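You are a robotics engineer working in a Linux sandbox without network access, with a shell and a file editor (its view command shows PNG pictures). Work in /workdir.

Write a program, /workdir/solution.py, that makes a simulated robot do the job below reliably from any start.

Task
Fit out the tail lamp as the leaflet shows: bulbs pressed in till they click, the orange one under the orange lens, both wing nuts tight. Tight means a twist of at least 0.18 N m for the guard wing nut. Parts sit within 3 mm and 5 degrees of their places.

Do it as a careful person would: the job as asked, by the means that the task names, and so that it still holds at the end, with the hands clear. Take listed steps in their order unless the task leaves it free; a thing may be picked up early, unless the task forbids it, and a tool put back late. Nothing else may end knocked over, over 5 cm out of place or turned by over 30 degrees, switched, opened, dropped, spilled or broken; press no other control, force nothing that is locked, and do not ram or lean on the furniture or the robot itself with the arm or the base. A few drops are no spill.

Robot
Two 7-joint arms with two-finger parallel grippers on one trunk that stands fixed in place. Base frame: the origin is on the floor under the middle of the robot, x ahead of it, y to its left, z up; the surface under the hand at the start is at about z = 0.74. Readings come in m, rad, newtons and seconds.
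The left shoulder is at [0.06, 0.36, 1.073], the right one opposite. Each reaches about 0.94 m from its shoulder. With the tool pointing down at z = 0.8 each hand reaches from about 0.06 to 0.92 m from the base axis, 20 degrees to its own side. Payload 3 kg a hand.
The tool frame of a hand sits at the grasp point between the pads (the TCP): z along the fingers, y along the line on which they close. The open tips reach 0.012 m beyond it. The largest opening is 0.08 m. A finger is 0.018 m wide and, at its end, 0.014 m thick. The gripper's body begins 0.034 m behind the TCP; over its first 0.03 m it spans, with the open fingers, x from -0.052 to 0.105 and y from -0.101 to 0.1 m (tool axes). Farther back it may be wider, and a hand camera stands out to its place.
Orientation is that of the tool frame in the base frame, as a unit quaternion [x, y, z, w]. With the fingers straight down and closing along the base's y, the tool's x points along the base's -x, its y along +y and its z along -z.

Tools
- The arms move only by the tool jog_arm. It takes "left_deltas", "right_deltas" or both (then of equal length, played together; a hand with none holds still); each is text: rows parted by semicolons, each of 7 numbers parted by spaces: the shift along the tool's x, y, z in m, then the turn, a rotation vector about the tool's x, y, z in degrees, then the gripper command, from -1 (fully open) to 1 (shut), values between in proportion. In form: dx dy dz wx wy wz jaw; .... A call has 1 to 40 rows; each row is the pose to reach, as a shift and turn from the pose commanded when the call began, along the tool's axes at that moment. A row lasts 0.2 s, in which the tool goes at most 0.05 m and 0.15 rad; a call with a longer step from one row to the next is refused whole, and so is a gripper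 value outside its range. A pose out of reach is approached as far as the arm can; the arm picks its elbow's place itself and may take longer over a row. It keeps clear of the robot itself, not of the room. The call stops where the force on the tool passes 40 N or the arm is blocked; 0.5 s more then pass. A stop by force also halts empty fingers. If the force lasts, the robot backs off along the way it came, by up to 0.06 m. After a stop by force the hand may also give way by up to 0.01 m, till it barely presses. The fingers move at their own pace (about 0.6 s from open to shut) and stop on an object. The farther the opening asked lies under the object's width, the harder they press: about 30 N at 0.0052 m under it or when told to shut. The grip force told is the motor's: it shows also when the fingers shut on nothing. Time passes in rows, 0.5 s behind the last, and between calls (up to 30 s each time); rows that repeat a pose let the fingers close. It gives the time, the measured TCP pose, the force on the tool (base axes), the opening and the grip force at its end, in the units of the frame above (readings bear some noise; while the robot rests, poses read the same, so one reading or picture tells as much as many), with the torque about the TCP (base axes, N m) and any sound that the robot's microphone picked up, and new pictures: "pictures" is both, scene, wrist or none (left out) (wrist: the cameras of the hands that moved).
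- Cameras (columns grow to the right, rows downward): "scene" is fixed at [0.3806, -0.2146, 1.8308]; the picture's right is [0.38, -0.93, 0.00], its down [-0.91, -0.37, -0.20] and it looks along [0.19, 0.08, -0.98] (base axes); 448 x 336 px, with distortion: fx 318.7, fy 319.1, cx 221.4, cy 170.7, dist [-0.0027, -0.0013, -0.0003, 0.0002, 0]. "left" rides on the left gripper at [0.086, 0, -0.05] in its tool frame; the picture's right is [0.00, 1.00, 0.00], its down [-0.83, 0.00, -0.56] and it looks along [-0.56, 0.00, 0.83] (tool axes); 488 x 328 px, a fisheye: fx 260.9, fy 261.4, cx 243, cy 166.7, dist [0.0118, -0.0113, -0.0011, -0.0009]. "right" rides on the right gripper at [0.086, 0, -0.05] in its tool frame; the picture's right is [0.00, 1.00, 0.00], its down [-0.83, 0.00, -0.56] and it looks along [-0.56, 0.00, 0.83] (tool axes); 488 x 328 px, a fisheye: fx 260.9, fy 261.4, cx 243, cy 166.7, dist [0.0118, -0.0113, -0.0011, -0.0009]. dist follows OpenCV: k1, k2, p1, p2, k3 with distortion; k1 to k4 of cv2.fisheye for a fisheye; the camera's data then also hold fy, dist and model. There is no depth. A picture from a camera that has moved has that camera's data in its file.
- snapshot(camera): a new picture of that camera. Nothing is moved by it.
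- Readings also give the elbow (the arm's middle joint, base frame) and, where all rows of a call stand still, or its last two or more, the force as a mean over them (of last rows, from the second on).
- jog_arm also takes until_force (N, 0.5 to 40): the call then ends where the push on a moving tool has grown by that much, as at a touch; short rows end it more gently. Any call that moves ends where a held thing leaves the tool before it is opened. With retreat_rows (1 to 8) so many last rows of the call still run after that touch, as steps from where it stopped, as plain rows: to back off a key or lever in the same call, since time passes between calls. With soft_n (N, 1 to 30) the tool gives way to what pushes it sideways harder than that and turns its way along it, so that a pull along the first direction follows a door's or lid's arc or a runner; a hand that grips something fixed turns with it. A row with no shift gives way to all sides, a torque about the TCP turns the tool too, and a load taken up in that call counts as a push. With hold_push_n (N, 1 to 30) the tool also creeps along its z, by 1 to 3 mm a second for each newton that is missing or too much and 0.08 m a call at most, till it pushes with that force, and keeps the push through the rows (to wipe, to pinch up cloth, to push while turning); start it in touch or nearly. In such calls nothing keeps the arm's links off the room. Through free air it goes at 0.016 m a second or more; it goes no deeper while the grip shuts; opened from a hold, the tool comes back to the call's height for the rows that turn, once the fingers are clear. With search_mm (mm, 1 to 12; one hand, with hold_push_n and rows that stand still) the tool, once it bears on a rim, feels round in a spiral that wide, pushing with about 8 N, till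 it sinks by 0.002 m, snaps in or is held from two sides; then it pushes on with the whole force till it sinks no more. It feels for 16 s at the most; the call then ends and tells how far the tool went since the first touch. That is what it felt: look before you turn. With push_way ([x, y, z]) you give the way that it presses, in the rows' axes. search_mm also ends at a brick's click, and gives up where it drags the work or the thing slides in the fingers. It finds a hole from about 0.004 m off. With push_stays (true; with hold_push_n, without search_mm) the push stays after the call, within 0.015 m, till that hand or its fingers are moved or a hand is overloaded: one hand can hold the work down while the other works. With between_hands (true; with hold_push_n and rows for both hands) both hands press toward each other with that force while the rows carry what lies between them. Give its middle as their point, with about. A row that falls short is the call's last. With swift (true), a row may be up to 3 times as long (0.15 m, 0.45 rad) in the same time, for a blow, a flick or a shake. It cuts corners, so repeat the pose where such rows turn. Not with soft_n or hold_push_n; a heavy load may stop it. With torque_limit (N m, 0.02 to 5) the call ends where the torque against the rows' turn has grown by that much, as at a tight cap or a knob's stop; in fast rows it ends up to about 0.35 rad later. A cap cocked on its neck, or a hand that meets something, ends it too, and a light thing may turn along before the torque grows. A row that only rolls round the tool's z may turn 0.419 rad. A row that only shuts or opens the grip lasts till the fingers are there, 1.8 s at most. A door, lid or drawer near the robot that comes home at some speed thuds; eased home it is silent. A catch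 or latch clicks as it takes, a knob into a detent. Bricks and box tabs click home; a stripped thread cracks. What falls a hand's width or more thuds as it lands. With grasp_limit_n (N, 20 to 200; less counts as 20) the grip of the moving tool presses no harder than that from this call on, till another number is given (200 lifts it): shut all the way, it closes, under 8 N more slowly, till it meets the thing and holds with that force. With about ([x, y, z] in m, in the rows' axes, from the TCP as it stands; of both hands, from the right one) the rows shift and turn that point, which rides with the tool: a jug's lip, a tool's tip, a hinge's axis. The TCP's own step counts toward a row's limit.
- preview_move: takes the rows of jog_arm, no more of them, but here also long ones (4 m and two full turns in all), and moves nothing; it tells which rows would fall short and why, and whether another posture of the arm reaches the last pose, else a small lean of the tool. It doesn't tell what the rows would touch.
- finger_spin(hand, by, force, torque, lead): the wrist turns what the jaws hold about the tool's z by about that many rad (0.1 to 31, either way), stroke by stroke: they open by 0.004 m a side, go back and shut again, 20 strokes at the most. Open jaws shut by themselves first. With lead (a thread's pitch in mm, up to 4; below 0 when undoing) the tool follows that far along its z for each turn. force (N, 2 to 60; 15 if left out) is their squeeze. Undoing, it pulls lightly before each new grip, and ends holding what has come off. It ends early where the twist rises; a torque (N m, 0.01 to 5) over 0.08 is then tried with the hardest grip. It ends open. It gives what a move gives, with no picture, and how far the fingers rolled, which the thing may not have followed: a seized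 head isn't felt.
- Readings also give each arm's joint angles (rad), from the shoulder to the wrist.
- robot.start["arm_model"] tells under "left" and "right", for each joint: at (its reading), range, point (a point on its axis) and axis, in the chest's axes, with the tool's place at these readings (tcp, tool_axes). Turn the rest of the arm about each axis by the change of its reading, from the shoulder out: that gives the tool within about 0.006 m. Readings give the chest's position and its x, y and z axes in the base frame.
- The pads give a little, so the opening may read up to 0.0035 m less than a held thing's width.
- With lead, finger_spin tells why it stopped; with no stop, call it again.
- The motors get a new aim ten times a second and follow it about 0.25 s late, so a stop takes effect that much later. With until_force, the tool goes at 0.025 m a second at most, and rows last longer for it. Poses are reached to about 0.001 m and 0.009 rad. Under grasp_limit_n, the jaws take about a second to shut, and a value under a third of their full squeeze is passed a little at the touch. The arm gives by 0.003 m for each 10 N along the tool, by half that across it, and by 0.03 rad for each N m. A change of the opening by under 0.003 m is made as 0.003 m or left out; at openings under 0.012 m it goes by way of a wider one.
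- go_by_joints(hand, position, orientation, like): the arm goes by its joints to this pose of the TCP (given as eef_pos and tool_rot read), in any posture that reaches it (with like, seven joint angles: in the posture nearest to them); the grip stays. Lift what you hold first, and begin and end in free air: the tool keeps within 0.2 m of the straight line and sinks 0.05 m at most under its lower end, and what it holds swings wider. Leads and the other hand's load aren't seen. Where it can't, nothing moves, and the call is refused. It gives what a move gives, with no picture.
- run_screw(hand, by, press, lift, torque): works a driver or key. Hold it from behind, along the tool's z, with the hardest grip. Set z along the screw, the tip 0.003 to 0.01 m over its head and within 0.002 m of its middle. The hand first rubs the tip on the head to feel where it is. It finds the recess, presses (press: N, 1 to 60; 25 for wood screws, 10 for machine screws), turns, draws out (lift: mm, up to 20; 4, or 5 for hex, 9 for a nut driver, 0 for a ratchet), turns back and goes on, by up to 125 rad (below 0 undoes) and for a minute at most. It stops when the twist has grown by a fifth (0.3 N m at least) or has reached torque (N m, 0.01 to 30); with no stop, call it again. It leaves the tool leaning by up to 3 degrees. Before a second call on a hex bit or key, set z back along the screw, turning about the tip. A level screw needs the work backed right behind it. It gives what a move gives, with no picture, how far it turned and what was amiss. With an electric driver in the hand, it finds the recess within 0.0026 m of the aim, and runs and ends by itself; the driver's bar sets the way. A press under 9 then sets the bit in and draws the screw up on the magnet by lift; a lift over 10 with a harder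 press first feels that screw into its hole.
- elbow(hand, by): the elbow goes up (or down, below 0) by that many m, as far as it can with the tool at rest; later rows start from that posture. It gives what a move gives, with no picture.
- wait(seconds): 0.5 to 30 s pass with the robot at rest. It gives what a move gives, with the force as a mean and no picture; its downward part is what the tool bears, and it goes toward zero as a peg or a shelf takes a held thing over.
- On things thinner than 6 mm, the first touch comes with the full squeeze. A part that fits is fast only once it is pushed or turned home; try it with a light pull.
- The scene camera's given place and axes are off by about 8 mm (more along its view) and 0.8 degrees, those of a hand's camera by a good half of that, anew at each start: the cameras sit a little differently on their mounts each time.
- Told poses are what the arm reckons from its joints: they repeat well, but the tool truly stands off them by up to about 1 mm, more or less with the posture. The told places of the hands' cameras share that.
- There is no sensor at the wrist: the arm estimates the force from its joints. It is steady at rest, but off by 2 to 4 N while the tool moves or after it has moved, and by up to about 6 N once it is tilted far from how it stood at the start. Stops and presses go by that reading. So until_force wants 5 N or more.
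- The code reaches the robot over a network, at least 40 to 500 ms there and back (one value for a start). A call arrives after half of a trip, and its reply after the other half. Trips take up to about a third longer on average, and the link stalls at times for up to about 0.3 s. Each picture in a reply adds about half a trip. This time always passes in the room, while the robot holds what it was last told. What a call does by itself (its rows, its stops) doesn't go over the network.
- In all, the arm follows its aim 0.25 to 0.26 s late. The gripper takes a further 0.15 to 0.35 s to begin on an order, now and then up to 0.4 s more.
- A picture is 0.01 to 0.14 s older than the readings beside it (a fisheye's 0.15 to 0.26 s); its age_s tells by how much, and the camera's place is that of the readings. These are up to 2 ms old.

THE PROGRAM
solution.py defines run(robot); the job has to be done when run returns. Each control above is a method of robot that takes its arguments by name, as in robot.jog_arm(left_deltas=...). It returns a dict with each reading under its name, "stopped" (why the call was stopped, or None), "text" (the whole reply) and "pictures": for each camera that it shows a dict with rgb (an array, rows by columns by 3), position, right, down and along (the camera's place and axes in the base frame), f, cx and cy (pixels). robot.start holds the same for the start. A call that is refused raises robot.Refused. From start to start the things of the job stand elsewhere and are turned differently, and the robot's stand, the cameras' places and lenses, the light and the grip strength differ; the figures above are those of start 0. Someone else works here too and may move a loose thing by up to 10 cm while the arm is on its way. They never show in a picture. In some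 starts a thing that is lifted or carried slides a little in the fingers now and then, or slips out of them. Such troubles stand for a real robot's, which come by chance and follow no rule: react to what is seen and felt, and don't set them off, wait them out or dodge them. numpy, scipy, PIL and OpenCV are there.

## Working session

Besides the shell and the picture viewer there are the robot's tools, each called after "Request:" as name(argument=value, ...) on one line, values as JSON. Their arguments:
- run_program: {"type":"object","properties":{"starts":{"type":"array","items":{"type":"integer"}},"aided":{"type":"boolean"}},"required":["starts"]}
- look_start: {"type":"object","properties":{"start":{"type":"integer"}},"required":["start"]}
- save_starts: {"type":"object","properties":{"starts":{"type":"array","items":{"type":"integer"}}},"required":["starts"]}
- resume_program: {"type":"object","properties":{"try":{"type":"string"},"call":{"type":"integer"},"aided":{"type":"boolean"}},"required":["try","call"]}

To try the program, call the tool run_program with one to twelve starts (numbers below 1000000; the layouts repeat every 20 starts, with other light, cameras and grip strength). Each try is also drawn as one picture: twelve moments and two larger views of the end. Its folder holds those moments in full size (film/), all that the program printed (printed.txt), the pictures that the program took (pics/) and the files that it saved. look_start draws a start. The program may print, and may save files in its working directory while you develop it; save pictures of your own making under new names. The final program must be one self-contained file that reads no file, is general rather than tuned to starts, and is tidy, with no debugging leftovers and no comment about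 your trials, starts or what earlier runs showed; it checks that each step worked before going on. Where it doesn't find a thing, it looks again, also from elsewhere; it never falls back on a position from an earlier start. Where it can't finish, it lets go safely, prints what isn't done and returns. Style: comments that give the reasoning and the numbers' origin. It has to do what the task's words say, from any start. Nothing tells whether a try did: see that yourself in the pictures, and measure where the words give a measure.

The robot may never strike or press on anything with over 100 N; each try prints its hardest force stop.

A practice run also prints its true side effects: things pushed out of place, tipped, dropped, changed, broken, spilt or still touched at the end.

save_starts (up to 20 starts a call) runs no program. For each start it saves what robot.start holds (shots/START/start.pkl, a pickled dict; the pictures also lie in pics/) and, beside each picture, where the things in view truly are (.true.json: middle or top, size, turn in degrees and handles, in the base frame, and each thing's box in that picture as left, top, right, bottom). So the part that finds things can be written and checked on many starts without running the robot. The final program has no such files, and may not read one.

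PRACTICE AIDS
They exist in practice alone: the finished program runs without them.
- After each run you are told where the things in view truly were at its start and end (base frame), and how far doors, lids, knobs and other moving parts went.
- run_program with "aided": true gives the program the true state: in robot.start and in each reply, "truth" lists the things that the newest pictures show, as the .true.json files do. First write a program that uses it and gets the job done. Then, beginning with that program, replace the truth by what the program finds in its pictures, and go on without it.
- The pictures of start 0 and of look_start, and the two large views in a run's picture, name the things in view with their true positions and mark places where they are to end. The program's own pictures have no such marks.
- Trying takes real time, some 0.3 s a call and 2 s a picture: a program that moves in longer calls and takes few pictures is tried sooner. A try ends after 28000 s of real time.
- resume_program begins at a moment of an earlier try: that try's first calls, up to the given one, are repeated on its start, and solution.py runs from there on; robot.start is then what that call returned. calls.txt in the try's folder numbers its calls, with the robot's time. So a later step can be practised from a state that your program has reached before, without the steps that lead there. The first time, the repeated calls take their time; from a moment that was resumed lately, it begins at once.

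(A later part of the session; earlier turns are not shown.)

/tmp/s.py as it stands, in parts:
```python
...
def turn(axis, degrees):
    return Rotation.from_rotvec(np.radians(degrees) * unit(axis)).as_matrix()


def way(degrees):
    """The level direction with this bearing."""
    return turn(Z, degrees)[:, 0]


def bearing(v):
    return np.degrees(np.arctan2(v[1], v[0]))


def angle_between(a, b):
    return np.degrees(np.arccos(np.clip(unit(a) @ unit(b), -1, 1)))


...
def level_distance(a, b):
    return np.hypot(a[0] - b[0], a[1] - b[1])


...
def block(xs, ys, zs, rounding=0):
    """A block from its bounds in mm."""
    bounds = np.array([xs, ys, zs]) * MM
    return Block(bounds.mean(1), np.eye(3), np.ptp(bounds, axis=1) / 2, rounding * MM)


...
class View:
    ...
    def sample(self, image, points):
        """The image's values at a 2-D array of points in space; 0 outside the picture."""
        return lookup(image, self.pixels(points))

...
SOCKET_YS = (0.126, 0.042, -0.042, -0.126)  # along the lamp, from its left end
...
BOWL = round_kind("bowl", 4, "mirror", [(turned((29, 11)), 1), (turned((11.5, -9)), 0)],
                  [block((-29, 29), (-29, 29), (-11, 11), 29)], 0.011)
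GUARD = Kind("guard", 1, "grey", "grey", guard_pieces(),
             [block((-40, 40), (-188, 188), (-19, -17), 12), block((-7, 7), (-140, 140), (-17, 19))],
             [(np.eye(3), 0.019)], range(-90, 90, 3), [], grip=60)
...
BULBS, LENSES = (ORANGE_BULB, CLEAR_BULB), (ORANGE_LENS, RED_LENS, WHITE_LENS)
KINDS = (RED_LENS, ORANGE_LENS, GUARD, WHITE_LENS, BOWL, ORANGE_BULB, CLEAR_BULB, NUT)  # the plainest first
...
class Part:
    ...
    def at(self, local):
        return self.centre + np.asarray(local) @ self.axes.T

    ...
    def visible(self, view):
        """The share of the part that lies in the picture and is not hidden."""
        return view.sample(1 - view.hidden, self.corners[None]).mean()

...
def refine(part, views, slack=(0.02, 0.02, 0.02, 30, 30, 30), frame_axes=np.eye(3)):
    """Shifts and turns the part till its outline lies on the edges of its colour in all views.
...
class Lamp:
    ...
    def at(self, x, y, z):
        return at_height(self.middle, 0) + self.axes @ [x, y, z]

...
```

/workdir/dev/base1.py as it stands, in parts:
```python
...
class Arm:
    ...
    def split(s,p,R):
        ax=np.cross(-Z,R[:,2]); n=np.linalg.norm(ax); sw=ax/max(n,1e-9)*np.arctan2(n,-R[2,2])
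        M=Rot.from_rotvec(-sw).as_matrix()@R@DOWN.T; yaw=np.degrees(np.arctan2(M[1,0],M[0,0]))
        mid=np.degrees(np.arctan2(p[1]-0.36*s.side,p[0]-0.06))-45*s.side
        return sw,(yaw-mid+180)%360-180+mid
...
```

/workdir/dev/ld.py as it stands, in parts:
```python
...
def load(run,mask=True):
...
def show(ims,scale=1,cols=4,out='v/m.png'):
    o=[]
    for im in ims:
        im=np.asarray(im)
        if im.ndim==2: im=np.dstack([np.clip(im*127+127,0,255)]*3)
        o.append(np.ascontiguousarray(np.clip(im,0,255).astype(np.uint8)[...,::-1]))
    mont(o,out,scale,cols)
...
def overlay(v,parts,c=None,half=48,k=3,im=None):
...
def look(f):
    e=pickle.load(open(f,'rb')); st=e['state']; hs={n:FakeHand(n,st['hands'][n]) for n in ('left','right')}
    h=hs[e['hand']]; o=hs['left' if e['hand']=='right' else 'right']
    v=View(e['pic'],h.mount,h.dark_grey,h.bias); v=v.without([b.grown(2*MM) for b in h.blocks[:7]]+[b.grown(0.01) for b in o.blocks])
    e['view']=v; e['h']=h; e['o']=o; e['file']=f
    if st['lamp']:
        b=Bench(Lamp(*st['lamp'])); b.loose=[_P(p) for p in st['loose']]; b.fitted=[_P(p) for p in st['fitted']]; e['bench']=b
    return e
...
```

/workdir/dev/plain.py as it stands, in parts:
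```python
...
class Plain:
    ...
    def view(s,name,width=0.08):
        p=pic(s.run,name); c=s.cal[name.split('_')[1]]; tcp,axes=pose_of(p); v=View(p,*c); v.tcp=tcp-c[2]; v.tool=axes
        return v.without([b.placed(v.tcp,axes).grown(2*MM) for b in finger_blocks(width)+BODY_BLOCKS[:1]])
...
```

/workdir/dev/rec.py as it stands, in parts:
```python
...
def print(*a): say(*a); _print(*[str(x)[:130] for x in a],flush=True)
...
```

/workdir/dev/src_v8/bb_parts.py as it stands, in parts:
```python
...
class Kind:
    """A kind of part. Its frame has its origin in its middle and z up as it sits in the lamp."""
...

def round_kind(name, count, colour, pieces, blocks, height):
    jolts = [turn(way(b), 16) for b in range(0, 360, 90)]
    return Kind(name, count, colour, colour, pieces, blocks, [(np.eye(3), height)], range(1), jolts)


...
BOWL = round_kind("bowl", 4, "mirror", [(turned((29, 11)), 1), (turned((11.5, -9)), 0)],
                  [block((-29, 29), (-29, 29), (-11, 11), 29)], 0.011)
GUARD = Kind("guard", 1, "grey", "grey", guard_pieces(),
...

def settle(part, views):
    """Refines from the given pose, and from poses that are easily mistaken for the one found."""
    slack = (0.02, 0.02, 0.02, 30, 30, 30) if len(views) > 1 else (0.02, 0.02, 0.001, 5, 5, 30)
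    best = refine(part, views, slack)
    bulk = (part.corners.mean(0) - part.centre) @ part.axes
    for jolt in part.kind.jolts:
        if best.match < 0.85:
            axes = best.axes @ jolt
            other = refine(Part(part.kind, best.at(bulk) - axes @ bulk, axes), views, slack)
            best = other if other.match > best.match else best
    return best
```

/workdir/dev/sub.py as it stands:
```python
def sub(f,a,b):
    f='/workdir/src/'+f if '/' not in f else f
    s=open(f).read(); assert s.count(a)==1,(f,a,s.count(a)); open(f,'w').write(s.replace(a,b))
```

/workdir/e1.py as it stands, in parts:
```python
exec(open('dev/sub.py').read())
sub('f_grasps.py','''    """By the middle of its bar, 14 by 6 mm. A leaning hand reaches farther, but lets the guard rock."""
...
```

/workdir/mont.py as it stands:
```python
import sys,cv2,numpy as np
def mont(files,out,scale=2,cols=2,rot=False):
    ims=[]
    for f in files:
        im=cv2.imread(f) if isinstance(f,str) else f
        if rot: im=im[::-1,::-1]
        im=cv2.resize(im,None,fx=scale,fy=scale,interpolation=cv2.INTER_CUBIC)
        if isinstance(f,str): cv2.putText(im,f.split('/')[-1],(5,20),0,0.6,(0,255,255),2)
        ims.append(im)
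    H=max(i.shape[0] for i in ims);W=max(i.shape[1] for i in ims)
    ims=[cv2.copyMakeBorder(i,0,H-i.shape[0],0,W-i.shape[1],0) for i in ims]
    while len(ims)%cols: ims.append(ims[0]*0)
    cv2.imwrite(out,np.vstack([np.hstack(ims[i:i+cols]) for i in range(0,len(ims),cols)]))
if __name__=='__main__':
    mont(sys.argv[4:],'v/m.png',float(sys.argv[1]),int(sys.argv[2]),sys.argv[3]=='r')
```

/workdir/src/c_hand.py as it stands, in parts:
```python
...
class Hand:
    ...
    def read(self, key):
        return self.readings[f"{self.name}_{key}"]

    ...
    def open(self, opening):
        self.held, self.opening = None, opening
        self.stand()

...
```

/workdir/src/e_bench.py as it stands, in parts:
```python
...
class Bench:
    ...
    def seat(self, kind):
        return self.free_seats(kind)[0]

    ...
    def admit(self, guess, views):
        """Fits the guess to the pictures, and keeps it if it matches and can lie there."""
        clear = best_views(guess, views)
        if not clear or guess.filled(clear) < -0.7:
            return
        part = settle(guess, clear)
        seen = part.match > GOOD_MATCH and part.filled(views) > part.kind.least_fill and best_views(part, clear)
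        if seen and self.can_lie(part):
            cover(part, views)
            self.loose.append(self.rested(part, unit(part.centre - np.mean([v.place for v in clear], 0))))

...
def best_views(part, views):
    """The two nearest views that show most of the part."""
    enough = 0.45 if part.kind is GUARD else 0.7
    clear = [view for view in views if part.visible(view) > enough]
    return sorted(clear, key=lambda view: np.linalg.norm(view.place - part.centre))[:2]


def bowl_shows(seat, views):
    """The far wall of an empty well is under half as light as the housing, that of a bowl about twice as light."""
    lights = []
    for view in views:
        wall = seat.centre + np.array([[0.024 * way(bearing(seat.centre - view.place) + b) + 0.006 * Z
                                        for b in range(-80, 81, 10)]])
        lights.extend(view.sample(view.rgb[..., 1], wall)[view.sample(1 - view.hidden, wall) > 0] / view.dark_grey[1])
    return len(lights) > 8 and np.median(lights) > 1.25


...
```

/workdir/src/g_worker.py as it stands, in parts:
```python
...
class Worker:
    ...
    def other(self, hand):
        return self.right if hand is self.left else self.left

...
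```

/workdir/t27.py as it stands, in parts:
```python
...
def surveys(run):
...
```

```bash
cd /workdir; cat src/a_base.py src/ba_view.py src/d_lamp.py; cat t48.py; cat t27.py; cat dev/ld.py; cat dev/real.py dev/build.sh dev/res.py dev/b_bulb.py
```

```text
"""Fit out the tail lamp in the leaflet's order: bulbs, reflector bowls, lenses, guard, wing nuts."""
from contextlib import suppress
from copy import copy
from dataclasses import dataclass, replace
from functools import cached_property, lru_cache
from itertools import chain, product

import cv2
import numpy as np
from scipy.optimize import least_squares
from scipy.spatial.transform import Rotation

# ------------------------------------------------------------------------------------------------
# Geometry. Lengths are in metres and angles in degrees.
# ------------------------------------------------------------------------------------------------

MM = 0.001
X, Y, Z = np.eye(3)
DOWN = np.diag([-1.0, 1.0, -1.0])  # fingers straight down, camera on the robot's side


def unit(v):
    return np.asarray(v, float) / max(np.linalg.norm(v), 1e-12)


def turn(axis, degrees):
    return Rotation.from_rotvec(np.radians(degrees) * unit(axis)).as_matrix()


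def way(degrees):
    """The level direction with this bearing."""
    return turn(Z, degrees)[:, 0]


def bearing(v):
    return np.degrees(np.arctan2(v[1], v[0]))


def angle_between(a, b):
    return np.degrees(np.arccos(np.clip(unit(a) @ unit(b), -1, 1)))


def wrap(degrees, period=360):
    return (degrees + period / 2) % period - period / 2


def frame(x, z):
    """The axes whose z is as given and whose x lies nearest to the one given."""
    z = unit(z)
    x = unit(x - z * (x @ z))
    return np.column_stack([x, np.cross(z, x), z])


def tool(yaw, lean=0.0, toward=0.0):
    """DOWN turned by yaw, then leant so that the fingers point that far toward a bearing."""
    return turn(way(toward - 90), lean) @ turn(Z, yaw) @ DOWN


def level_distance(a, b):
    return np.hypot(a[0] - b[0], a[1] - b[1])


def across(v, line):
    """How far v reaches square to the line."""
    return np.linalg.norm(np.cross(v, unit(line)))


def at_height(point, z):
    return np.array([point[0], point[1], z])


@dataclass(eq=False)
class Block:
    """A box whose edges along its own z are rounded; fully rounded, it is a cylinder."""
    centre: np.ndarray
    axes: np.ndarray
    half: np.ndarray
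    rounding: float = 0.0

    def placed(self, origin, axes):
        return Block(origin + axes @ self.centre, axes @ self.axes, self.half, self.rounding)

    def grown(self, margin):
        return Block(self.centre, self.axes, self.half + margin, self.rounding)

    def distance(self, points):
        """From the points to the block; below 0 inside it."""
        q = np.abs((points - self.centre) @ self.axes) - self.half
        x, y = q[..., 0] + self.rounding, q[..., 1] + self.rounding
        side = np.hypot(np.maximum(x, 0), np.maximum(y, 0)) + np.minimum(np.maximum(x, y), 0) - self.rounding
        end = q[..., 2]
        return np.hypot(np.maximum(side, 0), np.maximum(end, 0)) + np.minimum(np.maximum(side, end), 0)

    def crossed(self, origin, rays):
        """Which of the rays (3 by n) from the origin meet the box."""
        start = (origin - self.centre) @ self.axes
        rate = 1 / (self.axes.T.astype(np.float32) @ rays + 1e-12)
        middle = rate * -start[:, None].astype(np.float32)
        spread = np.abs(rate) * self.half[:, None].astype(np.float32)
        return np.maximum((middle - spread).max(0), 0) < (middle + spread).min(0)

    def skin(self, step):
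        """Points all over the surface, about a step apart."""
        lines = [np.linspace(-h, h, int(np.ceil(2 * h / step)) + 1) for h in self.half]
        local = np.stack(np.meshgrid(*lines), -1).reshape(-1, 3)
        local = local[np.isclose(np.abs(local), self.half).any(1)]
        core = np.clip(local[:, :2], self.rounding - self.half[:2], self.half[:2] - self.rounding)
        out = local[:, :2] - core
        local[:, :2] = core + out * np.minimum(1, self.rounding / (np.hypot(*out.T) + 1e-12))[:, None]
        return self.centre + local @ self.axes.T


def block(xs, ys, zs, rounding=0):
    """A block from its bounds in mm."""
    bounds = np.array([xs, ys, zs]) * MM
    return Block(bounds.mean(1), np.eye(3), np.ptp(bounds, axis=1) / 2, rounding * MM)


def distances(points, blocks, cap):
    """From each point to the nearest block, up to the cap."""
    flat = points.reshape(-1, 3)
    nearest = np.full(len(flat), cap)
    for b in blocks:
        bound, near = np.abs(b.axes) @ b.half + cap, np.arange(len(flat))
        for axis in (2, 1, 0):
            near = near[np.abs(flat[near, axis] - b.centre[axis]) < bound[axis]]
        nearest[near] = np.minimum(nearest[near], b.distance(flat[near]))
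    return nearest.reshape(points.shape[:-1])


class Trouble(Exception):
    """One attempt at a step went wrong; the step looks again and may be tried anew."""


class Refusal(Trouble):
    """The robot would not make a move, and stands as before."""


# ------------------------------------------------------------------------------------------------
# Pictures
# ------------------------------------------------------------------------------------------------

CAMERA_AT = np.array([0.086, 0.0, -0.05])  # place and line of sight of a hand camera, tool axes
CAMERA_ALONG = np.array([-0.5625, 0.0, 0.8268])


class View:
    """A fisheye picture of a hand's camera, with that camera's calibration applied."""

    def __init__(self, picture, mount, dark_grey, bias):
        self.rgb = picture["rgb"].astype(np.float32)
        self.focal = np.array([picture["f"], picture["fy"]])
        self.centre = np.array([picture["cx"], picture["cy"]])
        self.bend = np.append(picture["dist"][::-1], 1.0)
        self.told_place = picture["position"] - bias
        told = np.column_stack([picture["right"], picture["down"], picture["along"]])
        self.told_axes = Rotation.from_matrix(told).as_matrix()
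        self.hidden = np.zeros(self.rgb.shape[:2], np.uint8)  # 1 where something else is in the way
        self.calibrate(mount, dark_grey)

    def calibrate(self, mount, dark_grey):
        """`mount` corrects the camera's told place (shift, turn); `dark_grey` is the housing's colour."""
        self.place = self.told_place + self.told_axes @ mount[:3]
        self.axes = self.told_axes @ Rotation.from_rotvec(mount[3:]).as_matrix()
        self.dark_grey, self.maps = dark_grey, {}

    def pixels(self, points):
        q = (np.asarray(points) - self.place) @ self.axes
        off_axis = np.hypot(q[..., 0], q[..., 1]) + 1e-12
        theta = np.arctan2(off_axis, q[..., 2])
        bent = theta * np.polyval(self.bend, np.minimum(theta * theta, 1.7))
        return q[..., :2] * (bent / off_axis)[..., None] * self.focal + self.centre

    def sample(self, image, points):
        """The image's values at a 2-D array of points in space; 0 outside the picture."""
        return lookup(image, self.pixels(points))

    @cached_property
    def rays(self):
        """The line of sight of every pixel in the camera's axes, 3 by n."""
        rows, columns = np.indices(self.hidden.shape).reshape(2, -1)
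        m = (np.column_stack([columns, rows]) - self.centre) / self.focal
        theta = bent = np.hypot(*m.T) + 1e-12
        for _ in range(3):
            theta = bent / np.polyval(self.bend, theta * theta)
        return np.vstack([m.T * np.sin(theta) / bent, np.cos(theta)]).astype(np.float32)

    def without(self, blocks):
        """The same picture, with all that lies in line with these blocks hidden."""
        rays, view = self.rays, copy(self)
        view.hidden = self.hidden.copy()
        for b in blocks:
            in_view = b.placed(-self.place @ self.axes, self.axes.T)
            view.hidden |= in_view.crossed(np.zeros(3), rays).reshape(view.hidden.shape)
        return view

    def unlikeness(self, colour):
        """How far each pixel is from a colour: about 0 on the part, over 2 on the wood round it.

        Colours are log ratios, with the housing as 0. In `warm` (red over blue) grey things lie
        within 0.1 of 0, the table at 0.2 to 0.45, the board near 0.5 and orange plastic over 1.
        """
        if colour not in self.maps:
            smooth = cv2.GaussianBlur(self.rgb, (0, 0), 0.6)
            r, g, b = np.log(smooth / self.dark_grey + 0.06).astype(np.float32).transpose(2, 0, 1)
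            warm = r - b
            grey = excess(warm, 0.04, 0.1) + excess(0.55, b, 0.2)
            orange = excess(1.25, warm, 0.28) + excess(r - g, 0.62, 0.1) + excess(0.9, r, 0.3)
            glint = excess(230, smooth.min(2), 20)  # burnt out, so without a colour
            self.maps[colour] = np.minimum(6, {
                "not wood": excess(warm, 0.04, 0.1),
                "grey": grey,
                "white": excess(warm, 0.04, 0.1) + excess(0.75, b, 0.2),
                "orange": orange,
                "orange and grey": cv2.morphologyEx(np.minimum(grey, orange), cv2.MORPH_OPEN, np.ones((3, 3))),
                "mirror": excess(warm, 0.08, 0.1) + excess(0.4, b, 0.4),
                "red": excess(0.9, r - g, 0.2),
                "brass": np.minimum(excess(0.35, (g - b) - 2 * (r - g), 0.12), glint),
            }[colour])
        return self.maps[colour]

    def likeness(self, colour):
        """+1 where a pixel has this colour, -1 where it hasn't, 0 where the view is blocked."""
        return np.clip(1.4 - self.unlikeness(colour), -1, 1) * (self.hidden == 0)


def excess(value, bound, scale):
    return np.maximum(value - bound, 0) / scale


def lookup(image, pixels):
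    if pixels.size == 0:
        return np.zeros(pixels.shape[:-1], image.dtype)
    pixels = pixels.astype(np.float32)
    return cv2.remap(image, pixels[..., 0], pixels[..., 1], cv2.INTER_LINEAR)


def grid(centre, half_x, half_y, step):
    """A level lattice of points: rows run along x and columns along y."""
    gx, gy = np.meshgrid(np.arange(-half_x, half_x + 1e-9, step),
                         np.arange(-half_y, half_y + 1e-9, step), indexing="ij")
    return np.stack([gx, gy, 0 * gx], -1) + centre


# ------------------------------------------------------------------------------------------------
# Finding the lamp, and with it the true seat of each hand camera
# ------------------------------------------------------------------------------------------------

TABLE_Z, BOARD_Z, HOUSING_Z = 0.740, 0.752, 0.790
SOCKET_Z = 0.7736  # top of the four pale socket discs, 22 mm across


@dataclass
class Lamp:
    """The lamp's frame, with its origin on the floor under the middle of the socket row."""
    middle: np.ndarray
    yaw: float

    @property
    def axes(self):
        return turn(Z, self.yaw)

    def at(self, x, y, z):
        return at_height(self.middle, 0) + self.axes @ [x, y, z]

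    def place(self, blocks):
        return [b.placed(self.at(0, 0, 0), self.axes) for b in blocks]


def find_socket_row(view):
    """The lamp, roughly: four pale discs in a row, each in a black well. None if not seen."""
    points = grid(np.array([0.6, 0.0, SOCKET_Z]), 0.24, 0.42, 2 * MM)
    seen = view.sample(np.ones(view.rgb.shape[:2], np.float32), points) > 0.99
    light = np.log(view.sample(view.rgb.mean(2), points) + 8)
    radius = np.hypot(*np.mgrid[-12:13, -12:13]) * 2 * MM
    disc, well = radius <= 10 * MM, (radius >= 19 * MM) & (radius <= 24 * MM)
    brightest_well = cv2.dilate(light, well.astype(np.uint8))
    contrast = cv2.filter2D(light, -1, disc / disc.sum()) - brightest_well
    contrast = cv2.dilate(np.clip(contrast, 0, 0.5) * seen, np.ones((3, 3), np.uint8))
    best = (0.0, None, None)
    for yaw in range(-30, 31):
        total = sum(np.roll(contrast, np.round(-y * way(yaw + 90)[:2] / (2 * MM)).astype(int), (0, 1))
                    for y in SOCKET_YS)
        total = cv2.GaussianBlur(total, (0, 0), 1.0)
        if total.max() > best[0]:
            best = (total.max(), points[np.unravel_index(total.argmax(), total.shape)], yaw)
    return Lamp(*best[1:]) if best[0] > 1.6 else None


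def socket_pixel(view, guess):
    """Where the socket disc near the guess shows in the picture; None unless it is seen whole."""
    step = 0.25 * MM
    for half in (0.028, 0.018):
        points = grid(guess, half, half, step)
        grey = view.sample(view.rgb.mean(2), points)
        pale = grey > (np.percentile(grey, 92) + np.percentile(grey, 30)) / 2
        outlines = cv2.findContours(pale.astype(np.uint8), cv2.RETR_EXTERNAL, cv2.CHAIN_APPROX_NONE)[0]
        discs = []
        for outline in outlines:
            radius = cv2.minEnclosingCircle(outline)[1]
            if 9 * MM < radius * step < 14 * MM and cv2.contourArea(outline) > 0.88 * np.pi * radius ** 2:
                discs.append(cv2.moments(outline))
        if len(discs) != 1:
            return None
        guess = points[0, 0] + np.array([discs[0]["m01"], discs[0]["m10"], 0]) / discs[0]["m00"] * step
    return view.pixels(guess)


def calibrate(views, rough):
    """Fits a camera's mount and the lamp's place to the socket discs, as seen from several sides.

    The mount's told place is off by millimetres, while the fits of this job leave about one.
    """
    seen = [(view, y, socket_pixel(view, rough.at(0, y, SOCKET_Z))) for view in views for y in SOCKET_YS]
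    seen = [s for s in seen if s[2] is not None]

    def misses(q):
        for view in views:
            view.calibrate(q[:6], view.dark_grey)
        errors = [view.pixels(at_height(q[6:8], SOCKET_Z) + y * way(q[8] + 90)) - uv for view, y, uv in seen]
        return np.concatenate(errors + [q[:3] / 0.025, q[3:6] / 0.05])  # a weak pull to the told mount

    fit = least_squares(misses, np.r_[np.zeros(6), rough.middle[:2], rough.yaw], x_scale=[MM] * 8 + [0.1],
                        loss="soft_l1", f_scale=0.4)
    if len(seen) < 2 * len(views) or np.median(np.abs(misses(fit.x))) > 0.5:
        raise Trouble("the sockets were not seen well enough to place the camera")
    return fit.x[:6], Lamp(at_height(fit.x[6:8], SOCKET_Z), fit.x[8])


def housing_colour(views, lamp):
    """The mean colour of the housing's top between the wells, without its glints."""
    strips = np.concatenate([grid(lamp.at(0, y, HOUSING_Z), 0.03, 0.006, 2 * MM) for y in (-0.084, 0, 0.084)])
    colours = np.concatenate([view.sample(view.rgb, strips).reshape(-1, 3) for view in views])
    colours = colours[colours.min(1) > 1]
    return colours[colours[:, 1] <= np.percentile(colours[:, 1], 80)].mean(0)


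exec(open('t27.py').read().split("if __name__")[0])
for run,i,c in (('040_start51',0,[0.504,-0.402,0.751]),('040_start47',1,[0.505,-0.362,0.751])):
    S=[look(f) for f in surveys(run)[i]]; b=S[0]['bench']; vs=[e['view'] for e in S]; c=np.array(c)
    adm=Bench.admit
    def admit(s,g,views):
        if g.kind is BOWL:
            cl=best_views(g,views); n=len(s.loose); info=''
            if cl and level_distance(g.centre,c)<0.04:
                p=settle(g,cl); info=(p.centre,round(p.tilt),round(p.match,2),p.filled(views),s.can_lie(p),distances(p.skin,s.obstacles(),0.01).min(),p.hull[:,2].min())
            adm(s,g,views); print('  guess',g.centre,len(cl),len(s.loose)-n,info)
        else: adm(s,g,views)
    Bench.admit=admit; b.update(vs,b.lamp.at(0,0,0),0.6); Bench.admit=adm
    print(run,[(p.kind.name,p.centre.round(3).tolist()) for p in b.loose if level_distance(p.centre,c)<0.08],b.missing(BOWL))
exec(open('dev/ld.py').read())
def surveys(run):
    out=[];cur=[]
    for f in sorted(glob.glob(f'runs/{run}/look_*.pkl')):
        t=pickle.load(open(f,'rb'))['tag']
        if 'survey' in t:
            cur.append(f)
            if len(cur)==7: out.append(cur); cur=[]
        else: cur=[]
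    return out
if __name__=='__main__':
  ims=[]
  for run,idx in (('030_start5',[-1]),('030_start14',[-1]),('028_start37',[1,2,3]),('028_start36',[3,4,5,6,7,8,9])):
    S=surveys(run)
    for i in idx:
        if i>=len(S): continue
        es=[look(f) for f in S[i]]; b=es[0]['bench']; vs=[e['view'] for e in es]
        tr=[t for e in es for t in e['truth']]
        row=[]
        for y in SOCKET_YS:
            s=Part(BOWL,b.lamp.at(0,y,0.773),np.eye(3)); c=best_views(s,vs); p=settle(s,c)
            there={t['name'][:9] for t in tr if level_distance(t['centre'],s.centre)<0.025}
            row.append('%s f%.2f m%.2f d%.0f t%.0f'%(''.join(sorted(x[0] for x in there)),s.filled(c),p.match,np.linalg.norm(p.centre-s.centre)*1000,p.tilt))
            if i==idx[0] or i==idx[-1]: ims.append(overlay(c[0],[p],s.centre,40,2))
        print(run,i,' | '.join(row))
  show(ims,1,8)
import pickle,glob,sys,time,numpy as np
sys.path.insert(0,'/workdir')
from mont import mont
np.set_printoptions(precision=3,suppress=True,linewidth=200)
for _f in sorted(glob.glob('/workdir/src/*.py')): exec(compile(open(_f).read(),_f,'exec'))
RUNS=['018_start%d'%s for s in (2,3,4,6,7,9,10,11,16,17,18,19)]+['017_start%d'%s for s in (1,5,12,15)]
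def load(run,mask=True):
    D=pickle.load(open(f'/workdir/runs/{run}/data.pkl','rb'))
    for hand in ('left','right'):
        m,H,yaw=D['info'][hand]; es=[e for e in D['log'] if e['hand']==hand]
        for e in es: e['view']=View(e['pic'],m,np.ones(3),np.zeros(3))
        P=np.concatenate([grid(at_height(H,0.79)+y*way(yaw+90),0.03,0.006,0.002) for y in (-0.084,0,0.084)])
        x=np.concatenate([e['view'].sample(e['view'].rgb,P).reshape(-1,3) for e in es if e['tag']=='cal']); x=x[x.min(1)>1]
        w=x[(x[:,1]<np.percentile(x[:,1],80))].mean(0); D['grey_'+hand]=w
        for e in es:
            e['view'].calibrate(m,w)
            if mask: e['view'].hide([b.grown(0.002).placed(e['tcp'],e['axes']) for b in finger_blocks(e['width'])+BODY_BLOCKS[:1]])
    return D
def show(ims,scale=1,cols=4,out='v/m.png'):
    o=[]
    for im in ims:
        im=np.asarray(im)
        if im.ndim==2: im=np.dstack([np.clip(im*127+127,0,255)]*3)
        o.append(np.ascontiguousarray(np.clip(im,0,255).astype(np.uint8)[...,::-1]))
    mont(o,out,scale,cols)
def alltruth(D):
    out=[]
    for e in D['log']:
        for t in e['truth'] or []:
            if not any(o['name']==t['name'] and np.linalg.norm(np.subtract(o['centre'],t['centre']))<0.01 for o in out): out.append(t)
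    return out
def crop(v,im,c,half=48):
    uv=v.pixels(np.array(c)); return cv2.getRectSubPix(np.asarray(im,np.float32),(2*half,2*half),(float(uv[0]),float(uv[1])))
def overlay(v,parts,c=None,half=48,k=3,im=None):
    im=v.rgb*1.25 if im is None else np.dstack([im*127+127]*3)
    if c is None: o=np.zeros(2); big=im
    else:
        o=np.round(v.pixels(np.array(c)))-half; big=cv2.getRectSubPix(im.astype(np.float32),(2*half,2*half),(float(o[0]+half-0.5),float(o[1]+half-0.5)))
    big=np.clip(cv2.resize(big,None,fx=k,fy=k,interpolation=cv2.INTER_CUBIC),0,255).astype(np.uint8)
    for p in parts:
        for u in (v.pixels(p.outline(v)[0])-o+0.5)*k-0.5: cv2.circle(big,tuple(int(x) for x in np.round(u)),1 if k>1 else 0,(0,255,255),-1)
    return big
KIND={'clear bulb':CLEAR_BULB,'orange bulb':ORANGE_BULB,'reflector bowl':BOWL,'guard wing nut':NUT,'red lens':RED_LENS,'orange lens':ORANGE_LENS,'white lens':WHITE_LENS,'lamp guard':GUARD}
def closeups(D,word):
    es=[e for e in D['log'] if e['tag'][0]=='close' and word in e['tag'][1]]
    return [(es[i]['tag'][1],np.array(es[i]['tag'][2]),[es[i]['view'],es[i+1]['view']],es[i]) for i in range(0,len(es),2)]
class FakeHand(Hand):
    def __init__(s,name,st):
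        s.name=name; s.side=1 if name=='left' else -1; s.shoulder=np.array([0.06,0.36*s.side,1.073]); s.st=st; s.midline=0
        s.opening=st['opening']; s.mount=st['mount']; s.dark_grey=st['dark_grey']; s.bias=st['bias']; s.held=_P(st['held'])
    tcp=property(lambda s:s.st['tcp']); axes=property(lambda s:s.st['axes']); width=property(lambda s:s.st['width'])
def _P(p): return p and Part(KINDS[p[0]],p[1],p[2])
def look(f):
    e=pickle.load(open(f,'rb')); st=e['state']; hs={n:FakeHand(n,st['hands'][n]) for n in ('left','right')}
    h=hs[e['hand']]; o=hs['left' if e['hand']=='right' else 'right']
    v=View(e['pic'],h.mount,h.dark_grey,h.bias); v=v.without([b.grown(2*MM) for b in h.blocks[:7]]+[b.grown(0.01) for b in o.blocks])
    e['view']=v; e['h']=h; e['o']=o; e['file']=f
    if st['lamp']:
        b=Bench(Lamp(*st['lamp'])); b.loose=[_P(p) for p in st['loose']]; b.fitted=[_P(p) for p in st['fitted']]; e['bench']=b
    return e
def looks(run,word=''):
    out=[]
    for f in sorted(glob.glob(f'/workdir/runs/{run}/look_*.pkl')):
        if word in pickle.load(open(f,'rb'))['tag']: out.append(look(f))
    return out
run=guarded(run)
#!/bin/sh
# usage: dev/build.sh [extra dev files]; builds solution.py
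cd /workdir
if [ $# -eq 0 ]; then cat src/*.py > solution.py; else cat src/*.py dev/rec.py "$@" > solution.py; fi
python3 -c "compile(open('solution.py').read(),'s','exec')" && wc -l solution.py
# usage: python3 dev/res.py run statecall 'body' [resume call]  -> solution.py that resumes there
import sys,pickle,subprocess,glob
run,n,body=sys.argv[1],int(sys.argv[2]),sys.argv[3]
if body.endswith('.py'): body=open(body).read()
f=glob.glob(f'runs/{run}/state_{n:04d}.pkl')
st=pickle.load(open(f[0],'rb')) if f else pickle.load(open(f'runs/{run}/look_{n:04d}.pkl','rb'))['state']
s0=int(run.split('start')[1]); S=pickle.load(open(f'shots/{s0%20}/start.pkl','rb'))
call=int(sys.argv[4]) if len(sys.argv)>4 else n
open('dev/_r.py','w').write(f'''
MOST_TROUBLES=3
@guarded
def run(robot):
    robot.start.setdefault('arm_model',_pk.loads({pickle.dumps(S['arm_model'])!r}))
    f=Fitter(robot); restore(f,_pk.loads({pickle.dumps(st)!r})); REC['robot'].calls={call}
    stage=lambda step,*kinds: f.persist(step,lambda: not any(map(f.unfitted,kinds)))
    def truth(word,cam='scene'):
        o=robot.snapshot(camera=cam); REC['robot'].calls+=1
        return o['time'],[(t['centre'],t['tilt'],t['yaw']) for t in o['truth'] if word in t['name']]
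'''+''.join('    '+l+'\n' for l in body.split('\n'))+"    print('END',calls())\n")
subprocess.run(['dev/build.sh','dev/_r.py']); print('resume at',call)
for h in f.hands: h.opening=h.width; h.held=None
f.free_hands(); f.survey(); n0=len(f.bench.fitted)
say('loose on lamp',[cmp(p) for p in f.bench.loose if f.bench.on_lamp(p)])
f.persist(f.fit_bulb,lambda: len(f.bench.fitted)>n0)
```

```bash
cd /workdir; cat > t49.py <<'E'
exec(open('dev/ld.py').read())
rows=[]
def light(seat,view):
    wall = seat.centre + np.array([[0.024 * way(bearing(seat.centre - view.place) + b) + 0.006 * Z for b in range(-80, 81, 10)]])
    l=view.sample(view.rgb[..., 1], wall)[view.sample(1 - view.hidden, wall) > 0] / view.dark_grey[1]
    return np.median(l) if len(l)>8 else None
for run in ['040_start%d'%s for s in (47,48,49,50,52)]:
    for f in sorted(glob.glob(f'runs/{run}/look_*.pkl')):
        raw=pickle.load(open(f,'rb'))
        if not raw['state']['lamp'] or 'find_lamp' in raw['tag'] and 'survey' not in raw['tag']: continue
        if any(KINDS[p[0]] in LENSES for p in raw['state']['fitted']): break
        e=look(f); b=e['bench']; v=e['view']
        if e['h'].held or 'set_in' in e['tag'] and 'inspect' not in e['tag'] and 'pick' not in e['tag'] and 'survey' not in e['tag']: continue
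        for y in SOCKET_YS:
            s=Part(BOWL,b.lamp.at(0,y,0.773),np.eye(3))
            if s.visible(v)<0.7: continue
            has=any(p.kind is BOWL and level_distance(p.centre,s.centre)<0.02 for p in b.fitted)
            l=light(s,v)
            if l is not None: rows.append((has,angle_between(v.place-s.centre,Z),np.linalg.norm(v.place-s.centre),l))
R=np.array(rows,float)
for lo,hi in ((0,20),(20,30),(30,40),(40,50),(50,55),(55,60),(60,65),(65,70),(70,90)):
    for has in (0,1):
        r=R[(R[:,0]==has)&(R[:,1]>=lo)&(R[:,1]<hi)]
        if len(r): print(lo,hi,has,len(r),np.percentile(r[:,3],[0,5,50,95,100]).round(2),r[:,2].max().round(2))
E
python3 t49.py; ls runs | tr '\n' ' '
```

```text
0 20 0 25 [0.07 0.07 0.2  0.4  0.41] 0.23
20 30 0 29 [0.08 0.09 0.28 0.35 0.36] 0.29
30 40 0 51 [0.09 0.11 0.25 0.39 0.44] 0.32
40 50 0 55 [0.08 0.09 0.24 0.4  0.43] 0.39
40 50 1 9 [1.74 1.75 2.08 2.83 2.9 ] 0.18
50 55 0 16 [0.07 0.1  0.26 0.36 0.36] 0.43
50 55 1 3 [2.45 2.45 2.46 3.02 3.09] 0.19
55 60 0 5 [0.2  0.2  0.37 0.52 0.56] 0.49
55 60 1 5 [2.18 2.24 2.51 2.83 2.88] 0.24
60 65 0 13 [0.2  0.22 0.36 0.93 0.96] 0.29
60 65 1 3 [2.71 2.71 2.72 2.82 2.83] 0.2
65 70 0 18 [0.24 0.29 0.45 1.65 1.71] 0.31
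65 70 1 3 [1.78 1.82 2.21 2.25 2.26] 0.29
70 90 0 20 [0.34 0.36 1.97 2.43 2.49] 0.56
70 90 1 9 [2.21 2.21 2.36 2.65 2.69] 0.55
002_start1 003_start0 004_start0 005_start0 006_start0 007_start0 008_start0 009_start0 010_start0 011_start0 012_start0 013_start0 014_start0 015_start0 016_start0 017_start1 017_start12 017_start15 017_start5 018_start10 018_start11 018_start16 018_start17 018_start18 018_start19 018_start2 018_start3 018_start4 018_start6 018_start7 018_start9 019_start0 019_start3 020_start1 020_start10 020_start17 020_start2 020_start4 020_start7 021_start1 022_start0 022_start1 022_start2 022_start4 022_start7 022_start9 023_start0 024_start0 024_start1 024_start12 024_start17 024_start5 024_start9 025_start0 026_start0 027_start0 028_start28 028_start29 028_start32 028_start33 028_start36 028_start37 029_start36 030_start10 030_start14 030_start15 030_start5 031_start25 031_start29 031_start30 031_start34 031_start35 031_start36 032_start24 032_start27 032_start30 032_start31 032_start37 032_start39 033_start21 033_start22 033_start23 033_start26 033_start38 033_start40 034_start41 034_start42 034_start43 034_start44 034_start45 034_start46 035_start23 036_start21 037_start22 038_start44 039_start22 040_start47 040_start48 040_start49 040_start50 040_start51 040_start52 
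```

```bash
cd /workdir; cp -r src dev/src_v9; cat > t50.py <<'E'
exec(open('t49.py').read().split("for run in")[0])
import os
for run in sorted(os.listdir('runs')):
    if not (run[:3] in ('028','030','031','032','033')): continue
    for f in sorted(glob.glob(f'runs/{run}/look_*.pkl')):
        raw=pickle.load(open(f,'rb'))
        if not raw['state']['lamp'] or 'survey' not in raw['tag']: continue
        try: e=look(f)
        except Exception as x: break
        b=e['bench']; v=e['view']
        if not any(p.kind is BOWL for p in b.fitted): continue
        for y in SOCKET_YS:
            s=Part(BOWL,b.lamp.at(0,y,0.773),np.eye(3))
            if s.visible(v)<0.7 or any(p.kind in LENSES+(GUARD,) and level_distance(p.centre,s.centre)<0.02 or p.kind is GUARD for p in b.fitted): continue
            has=any(p.kind is BOWL and level_distance(p.centre,s.centre)<0.02 for p in b.fitted)
            l=light(s,v)
            if l is not None: rows.append((has,angle_between(v.place-s.centre,Z),np.linalg.norm(v.place-s.centre),l))
R=np.array(rows,float)
for lo,hi in ((0,20),(20,30),(30,40),(40,50),(50,55),(55,60),(60,65),(65,70),(70,90)):
    for has in (0,1):
        r=R[(R[:,0]==has)&(R[:,1]>=lo)&(R[:,1]<hi)]
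        if len(r): print(lo,hi,has,len(r),np.percentile(r[:,3],[0,5,50,95,100]).round(2),r[:,2].max().round(2))
E
python3 t50.py; cat dev/rec.py | head -80
```

```text
0 20 0 21 [0.16 0.16 0.29 0.4  1.35] 0.23
0 20 1 48 [0.6  0.71 1.8  2.86 2.95] 0.23
20 30 0 52 [0.08 0.1  0.29 2.01 2.7 ] 0.29
20 30 1 72 [0.78 1.5  1.84 3.65 4.11] 0.29
30 40 0 66 [0.07 0.1  0.3  2.05 2.33] 0.33
30 40 1 134 [0.78 1.61 2.22 3.05 3.92] 0.33
40 50 0 113 [0.07 0.1  0.27 2.45 2.71] 0.39
40 50 1 131 [0.73 1.48 2.25 2.97 3.36] 0.39
50 55 0 38 [0.13 0.14 0.26 1.74 2.64] 0.44
50 55 1 32 [0.72 1.59 1.89 3.07 3.12] 0.43
55 60 0 9 [0.25 0.25 1.51 2.31 2.42] 0.49
55 60 1 9 [2.06 2.08 2.9  3.08 3.18] 0.49
# ---- dev recorder
import pickle as _pk, time as _tm
np.set_printoptions(precision=4, suppress=True, linewidth=200)
REC=dict(n=0,truth=[],t0=_tm.time(),w=None,tag='',quiet=False)
_NAMES={'clear bulb':'clear bulb','orange bulb':'orange bulb','bowl':'reflector bowl','wing nut':'guard wing nut','guard':'lamp guard'}
_print=print; _LOG=open('log.txt','w'); _JL=open('joints.txt','w')
def say(*a): _print('[%5.0f %4.0f]'%(REC['w'].readings['time'],_tm.time()-REC['t0']),*a,flush=True,file=_LOG)
def print(*a): say(*a); _print(*[str(x)[:130] for x in a],flush=True)
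def true_of(part):
    ts=[t for t in REC['truth'] if t['name']==_NAMES.get(part.kind.name,part.kind.name)]
    return min(ts,key=lambda t:np.linalg.norm(part.centre-t['centre'])) if ts else None
def cmp(part):
    t=true_of(part)
    return '%s at %s tilt %.0f m%.2f'%(part.kind.name,part.centre,part.tilt,part.match)+(' roll %.0f'%np.degrees(np.arcsin(part.axes[2,0])) if part.kind is NUT else '')+(' | err %s true tilt %s yaw %s'%(np.round((part.centre-t['centre'])*1000,1),t['tilt'],t['yaw']) if t else '')
class _Robot:
    def __init__(s,r): s.r=r; s.Refused=r.Refused; s.start=r.start; s.calls=0
    def __getattr__(s,k):
        f=getattr(s.r,k)
        def g(**kw):
            try: out=f(**kw)
            except s.Refused as e: say('   REFUSED',k,str(e)[:60],'after call',s.calls,'like' in kw and (np.degrees(REC['w'].readings[kw['hand']+'_joint angles']).round(),np.degrees(kw['like']).round())); raise
            s.calls+=1
            if k=='snapshot':
                REC['truth']=out.get('truth') or []; w=REC['w']; h=w.left if kw['camera']=='left' else w.right
                import inspect as _in
                tag='/'.join(fr.function for fr in _in.stack()[2:6])
                _pk.dump(dict(pic=out['pictures'][kw['camera']],truth=REC['truth'],tag=tag,state=state(w),hand=h.name),open('look_%04d.pkl'%s.calls,'wb'))
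            elif k in ('jog_arm','go_by_joints'):
                w=REC['w']
                if k=='go_by_joints': kw[kw['hand']+'_deltas']=';'*98
                for h in ('left','right'):
                    if h+'_deltas' in kw: _print(s.calls,'%.0f'%out['time'],h[0],len(kw[h+'_deltas'].split(';')),np.array(out[h+'_eef_pos']).round(3),'j',np.degrees(out[h+'_joint angles']).round(),'el',np.array(out[h+'_elbow']).round(2),[l[:200] for l in out['text'].split('\n') if l.split(':')[0] not in out and 'joints allow' not in l and l.strip()],file=_JL,flush=True)
                if w.bench:
                    g=out['right_elbow'][1]-w.bench.lamp.middle[1]
                    if g<REC.get('elbow',-0.42)-0.005: REC['elbow']=g; say('   elbow y rel %.3f'%g,'call',s.calls)
                if out.get('heard'): say('   heard',out['heard'],'call',s.calls)
                st=out['stopped'] or ''
                if st and not any(x in st for x in ('changed by as much','sank and bears')): say('   stopped:',st[:150],'call',s.calls)
            return out
        return g
def _p(p): return None if p is None else (KINDS.index(p.kind),p.centre,p.axes)
def state(w):
    b=w.bench
    return dict(hands={h.name:dict(tcp=h.tcp,axes=h.axes,width=h.width,opening=h.opening,mount=h.mount,dark_grey=h.dark_grey,bias=h.bias,held=_p(h.held)) for h in w.hands},
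        lamp=b and (b.lamp.middle,b.lamp.yaw),loose=b and [_p(p) for p in b.loose],fitted=b and [_p(p) for p in b.fitted],rounds=w.rounds,thread=w.thread_left)
def restore(w,st):
    P=lambda p: p and Part(KINDS[p[0]],p[1],p[2])
    for h in w.hands:
        for k in ('opening','mount','dark_grey','bias'): setattr(h,k,st['hands'][h.name][k])
        h.held=P(st['hands'][h.name]['held'])
    w.bench=Bench(Lamp(*st['lamp'])); w.bench.loose=[P(p) for p in st['loose']]; w.bench.fitted=[P(p) for p in st['fitted']]; w.rounds=st['rounds']; w.calibrated=True; w.left.midline=w.right.midline=w.bench.lamp.middle[1]; w.thread_left=st.get('thread',THREAD_LENGTH)
_init=Worker.__init__
def _i(s,robot):
    REC['w']=s; REC['t0']=_tm.time(); REC['robot']=_Robot(robot); _init(s,REC['robot'])
Worker.__init__=_i
def wrap_log(cls,name,before=None,after=None):
    f=getattr(cls,name)
    def g(s,*a,**k):
        if before: before(s,*a,**k)
        out=f(s,*a,**k)
        if after: after(s,out,*a,**k)
        return out
    setattr(cls,name,g)
wrap_log(Worker,'find_lamp',after=lambda s,o:say('lamp',s.bench.lamp.middle,round(s.bench.lamp.yaw,2),'bias',s.left.bias*1000))
wrap_log(Worker,'survey',after=lambda s,o:say('survey missing',[(k.name,s.bench.missing(k)) for k in KINDS if s.bench.missing(k)],'call',REC['robot'].calls))
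wrap_log(Worker,'inspect',after=lambda s,o,h,p:say('  inspect',h.name,[cmp(q) for q in o if q.kind is p.kind] or 'LOST '+cmp(p)))
wrap_log(Worker,'pick',before=lambda s,h,p,g:say('  pick',h.name,p.kind.name,'call',REC['robot'].calls,'tcp',g.tcp,'lean %.0f open %.0f w %.0f cost %.1f feel %.0f'%(angle_between(g.axes[:,2],-Z),g.opening*1e3,g.width*1e3,g.cost,g.feel*1e3)))
wrap_log(Hand,'shut',after=lambda s,o,f:say('    shut',s.name,s.width,s.read('finger_force'),'z %.4f'%s.tcp[2],'F',s.read('contact_force')))
wrap_log(Worker,'lower',after=lambda s,o,h,p,*a,**k:say('    lowered',h.name,'over %.1f'%(o*1000),'xy err',np.round((h.tcp-p[0])[:2]*1000,1),'at',p[0]))

def calls(): return REC['robot'].calls
def _save(s,name): _pk.dump(state(s),open('state_%04d.pkl'%calls(),'wb')); say('==',name,'call',calls())
for _n in ('fit_bulb','set_in','set_nut_on','turn_nut_down'): wrap_log(Fitter,_n,before=lambda s,*a,_n=_n:_save(s,_n+' '+(a[0][0].name if _n=='set_in' else '')))
wrap_log(Fitter,'free_hands',before=lambda s:say('RECOVER call',calls()))
wrap_log(Worker,'lay_down',before=lambda s,h,n,l=None:say('  lay_down',h.name,h.held.kind.name,'lean',l is not None and round(angle_between(l[:,2],-Z)),'call',calls()))
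wrap_log(Fitter,'find_on_seat',after=lambda s,o,h,seat:say('    on seat',o and (np.round((o.centre-seat.centre)*1000,1).tolist(),'yaw',round(bearing(o.axes[:,0])),cmp(o))))
wrap_log(Hand,'press',after=lambda s,o:say('    pressed',s.tcp,'F',s.read('contact_force')))
wrap_log(Fitter,'hand_over',before=lambda s,*a:say('  hand_over call',calls()))
_fb=find_blade
def find_blade(v,t,a):
```

```bash
cd /workdir; cat > /tmp/e.py <<'E'
exec(open('dev/sub.py').read())
sub('src/e_bench.py','''    """The far wall of an empty well is under half as light as the housing, that of a bowl about twice as light."""
    lights = []
    for view in views:
''','''    """The far wall of an empty well is under half as light as the housing, that of a bowl about twice as light.

    A camera that is over 55 degrees off the well's axis sees too little of that wall.
    """
    lights = []
    for view in (view for view in views if angle_between(view.place - seat.centre, Z) < 55):
''')
sub('src/e_bench.py','part = settle(guess, clear)','part = settle(guess, clear, self.can_lie)')
sub('src/bb_parts.py','''def settle(part, views):
    """Refines from the given pose, and from poses that are easily mistaken for the one found."""''','''def settle(part, views, possible):
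    """Refines from the given pose, and from poses that are easily mistaken for the one found."""''')
sub('src/bb_parts.py','best = other if other.match > best.match else best','best = other if other.match > best.match and possible(other) else best')
sub('src/bb_parts.py','''def round_kind(name, count, colour, pieces, blocks, height):
    jolts = [turn(way(b), 16) for b in range(0, 360, 90)]
    return Kind(name, count, colour, colour, pieces, blocks, [(np.eye(3), height)], range(1), jolts)''','''def round_kind(name, count, colour, pieces, blocks, height, least_fill=-0.1):
    jolts = [turn(way(b), 16) for b in range(0, 360, 90)]
    return Kind(name, count, colour, colour, pieces, blocks, [(np.eye(3), height)], range(1), jolts, least_fill)''')
sub('src/bb_parts.py','[block((-29, 29), (-29, 29), (-11, 11), 29)], 0.011)','[block((-29, 29), (-29, 29), (-11, 11), 29)], 0.011, -0.5)')
E
python3 /tmp/e.py; grep -n "settle(" src/*.py; sed -i 's/p=settle(g,cl)/p=settle(g,cl,s.can_lie)/' t48.py; python3 t48.py
```

```text
src/bb_parts.py:228:def settle(part, views, possible):
src/e_bench.py:106:        part = settle(guess, clear, self.can_lie)
  guess [ 0.601 -0.425  0.763] 2 1 
  guess [ 0.506 -0.405  0.751] 1 0 (array([ 0.505, -0.404,  0.75 ]), 18, np.float64(0.73), np.float32(0.62707776), np.False_, np.float64(0.01), np.float64(0.7308519093443026))
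  guess [ 0.691 -0.37   0.763] 2 1 
  guess [ 0.773 -0.315  0.763] 2 1 
  guess [0.721 0.158 0.763] 0 0 
  guess [0.386 0.333 0.751] 1 0 
  guess [ 0.716 -0.18   0.763] 0 0 
  guess [0.713 0.02  0.763] 0 0 
  guess [ 0.706 -0.062  0.763] 0 0 
  guess [ 0.701 -0.392  0.763] 0 0 
  guess [0.361 0.335 0.751] 1 0 
  guess [ 0.783 -0.337  0.763] 0 0 
  guess [0.603 0.096 0.773] 2 0 
  guess [0.611 0.135 0.801] 2 0 
  guess [0.561 0.13  0.801] 2 0 
  guess [ 0.581 -0.117  0.801] 2 0 
  guess [ 0.573 -0.035  0.801] 2 0 
  guess [ 0.613 -0.117  0.801] 2 0 
  guess [0.613 0.063 0.801] 2 0 
  guess [0.588 0.063 0.801] 2 0 
  guess [0.586 0.133 0.801] 2 0 
  guess [ 0.558 -0.127  0.801] 2 0 
  guess [0.576 0.038 0.801] 2 0 
  guess [ 0.558 -0.062  0.801] 2 0 
040_start51 [] 1
  guess [ 0.823 -0.22   0.763] 2 1 
  guess [ 0.595 -0.345  0.763] 2 1 
  guess [ 0.776 -0.339  0.763] 2 1 
  guess [ 0.505 -0.363  0.751] 1 1 (array([ 0.505, -0.363,  0.753]), 1, np.float64(0.87), np.float32(-0.18741725), np.True_, np.float64(0.01), np.float64(0.7410459902963137))
040_start47 [('bowl', [0.505, -0.363, 0.751])] 0
```

```bash
cd /workdir; cat > t51.py <<'E'
exec(open('t27.py').read().split("if __name__")[0])
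S=[look(f) for f in surveys('040_start51')[0]]; b=S[0]['bench']; vs=[e['view'] for e in S]
g=Part(BOWL,np.array([0.506,-0.405,0.751]),np.eye(3)); cl=best_views(g,vs); ims=[]
for sl in (5,1,0.3):
    p=refine(g,cl,(0.02,0.02,0.001,sl,sl,30)); print(sl,p.centre,p.tilt,p.match); ims.append(overlay(cl[0],[p],g.centre,48,4))
ims.append(overlay(cl[0],[],g.centre,48,4))
print([round(g.visible(v),2) for v in vs])
show(ims,1,4)
E
python3 t51.py
```

```text
5 [ 0.505 -0.404  0.75 ] 18.283601677117492 0.7285977998261397
1 [ 0.504 -0.401  0.753] 0.7212019073896642 0.7353159634702106
0.3 [ 0.504 -0.401  0.753] 0.07059621256892167 0.7423201694008981
[np.float64(0.0), np.float64(0.0), np.float64(0.0), np.float64(0.0), np.float64(0.0), np.float64(0.0), np.float64(1.0)]
```

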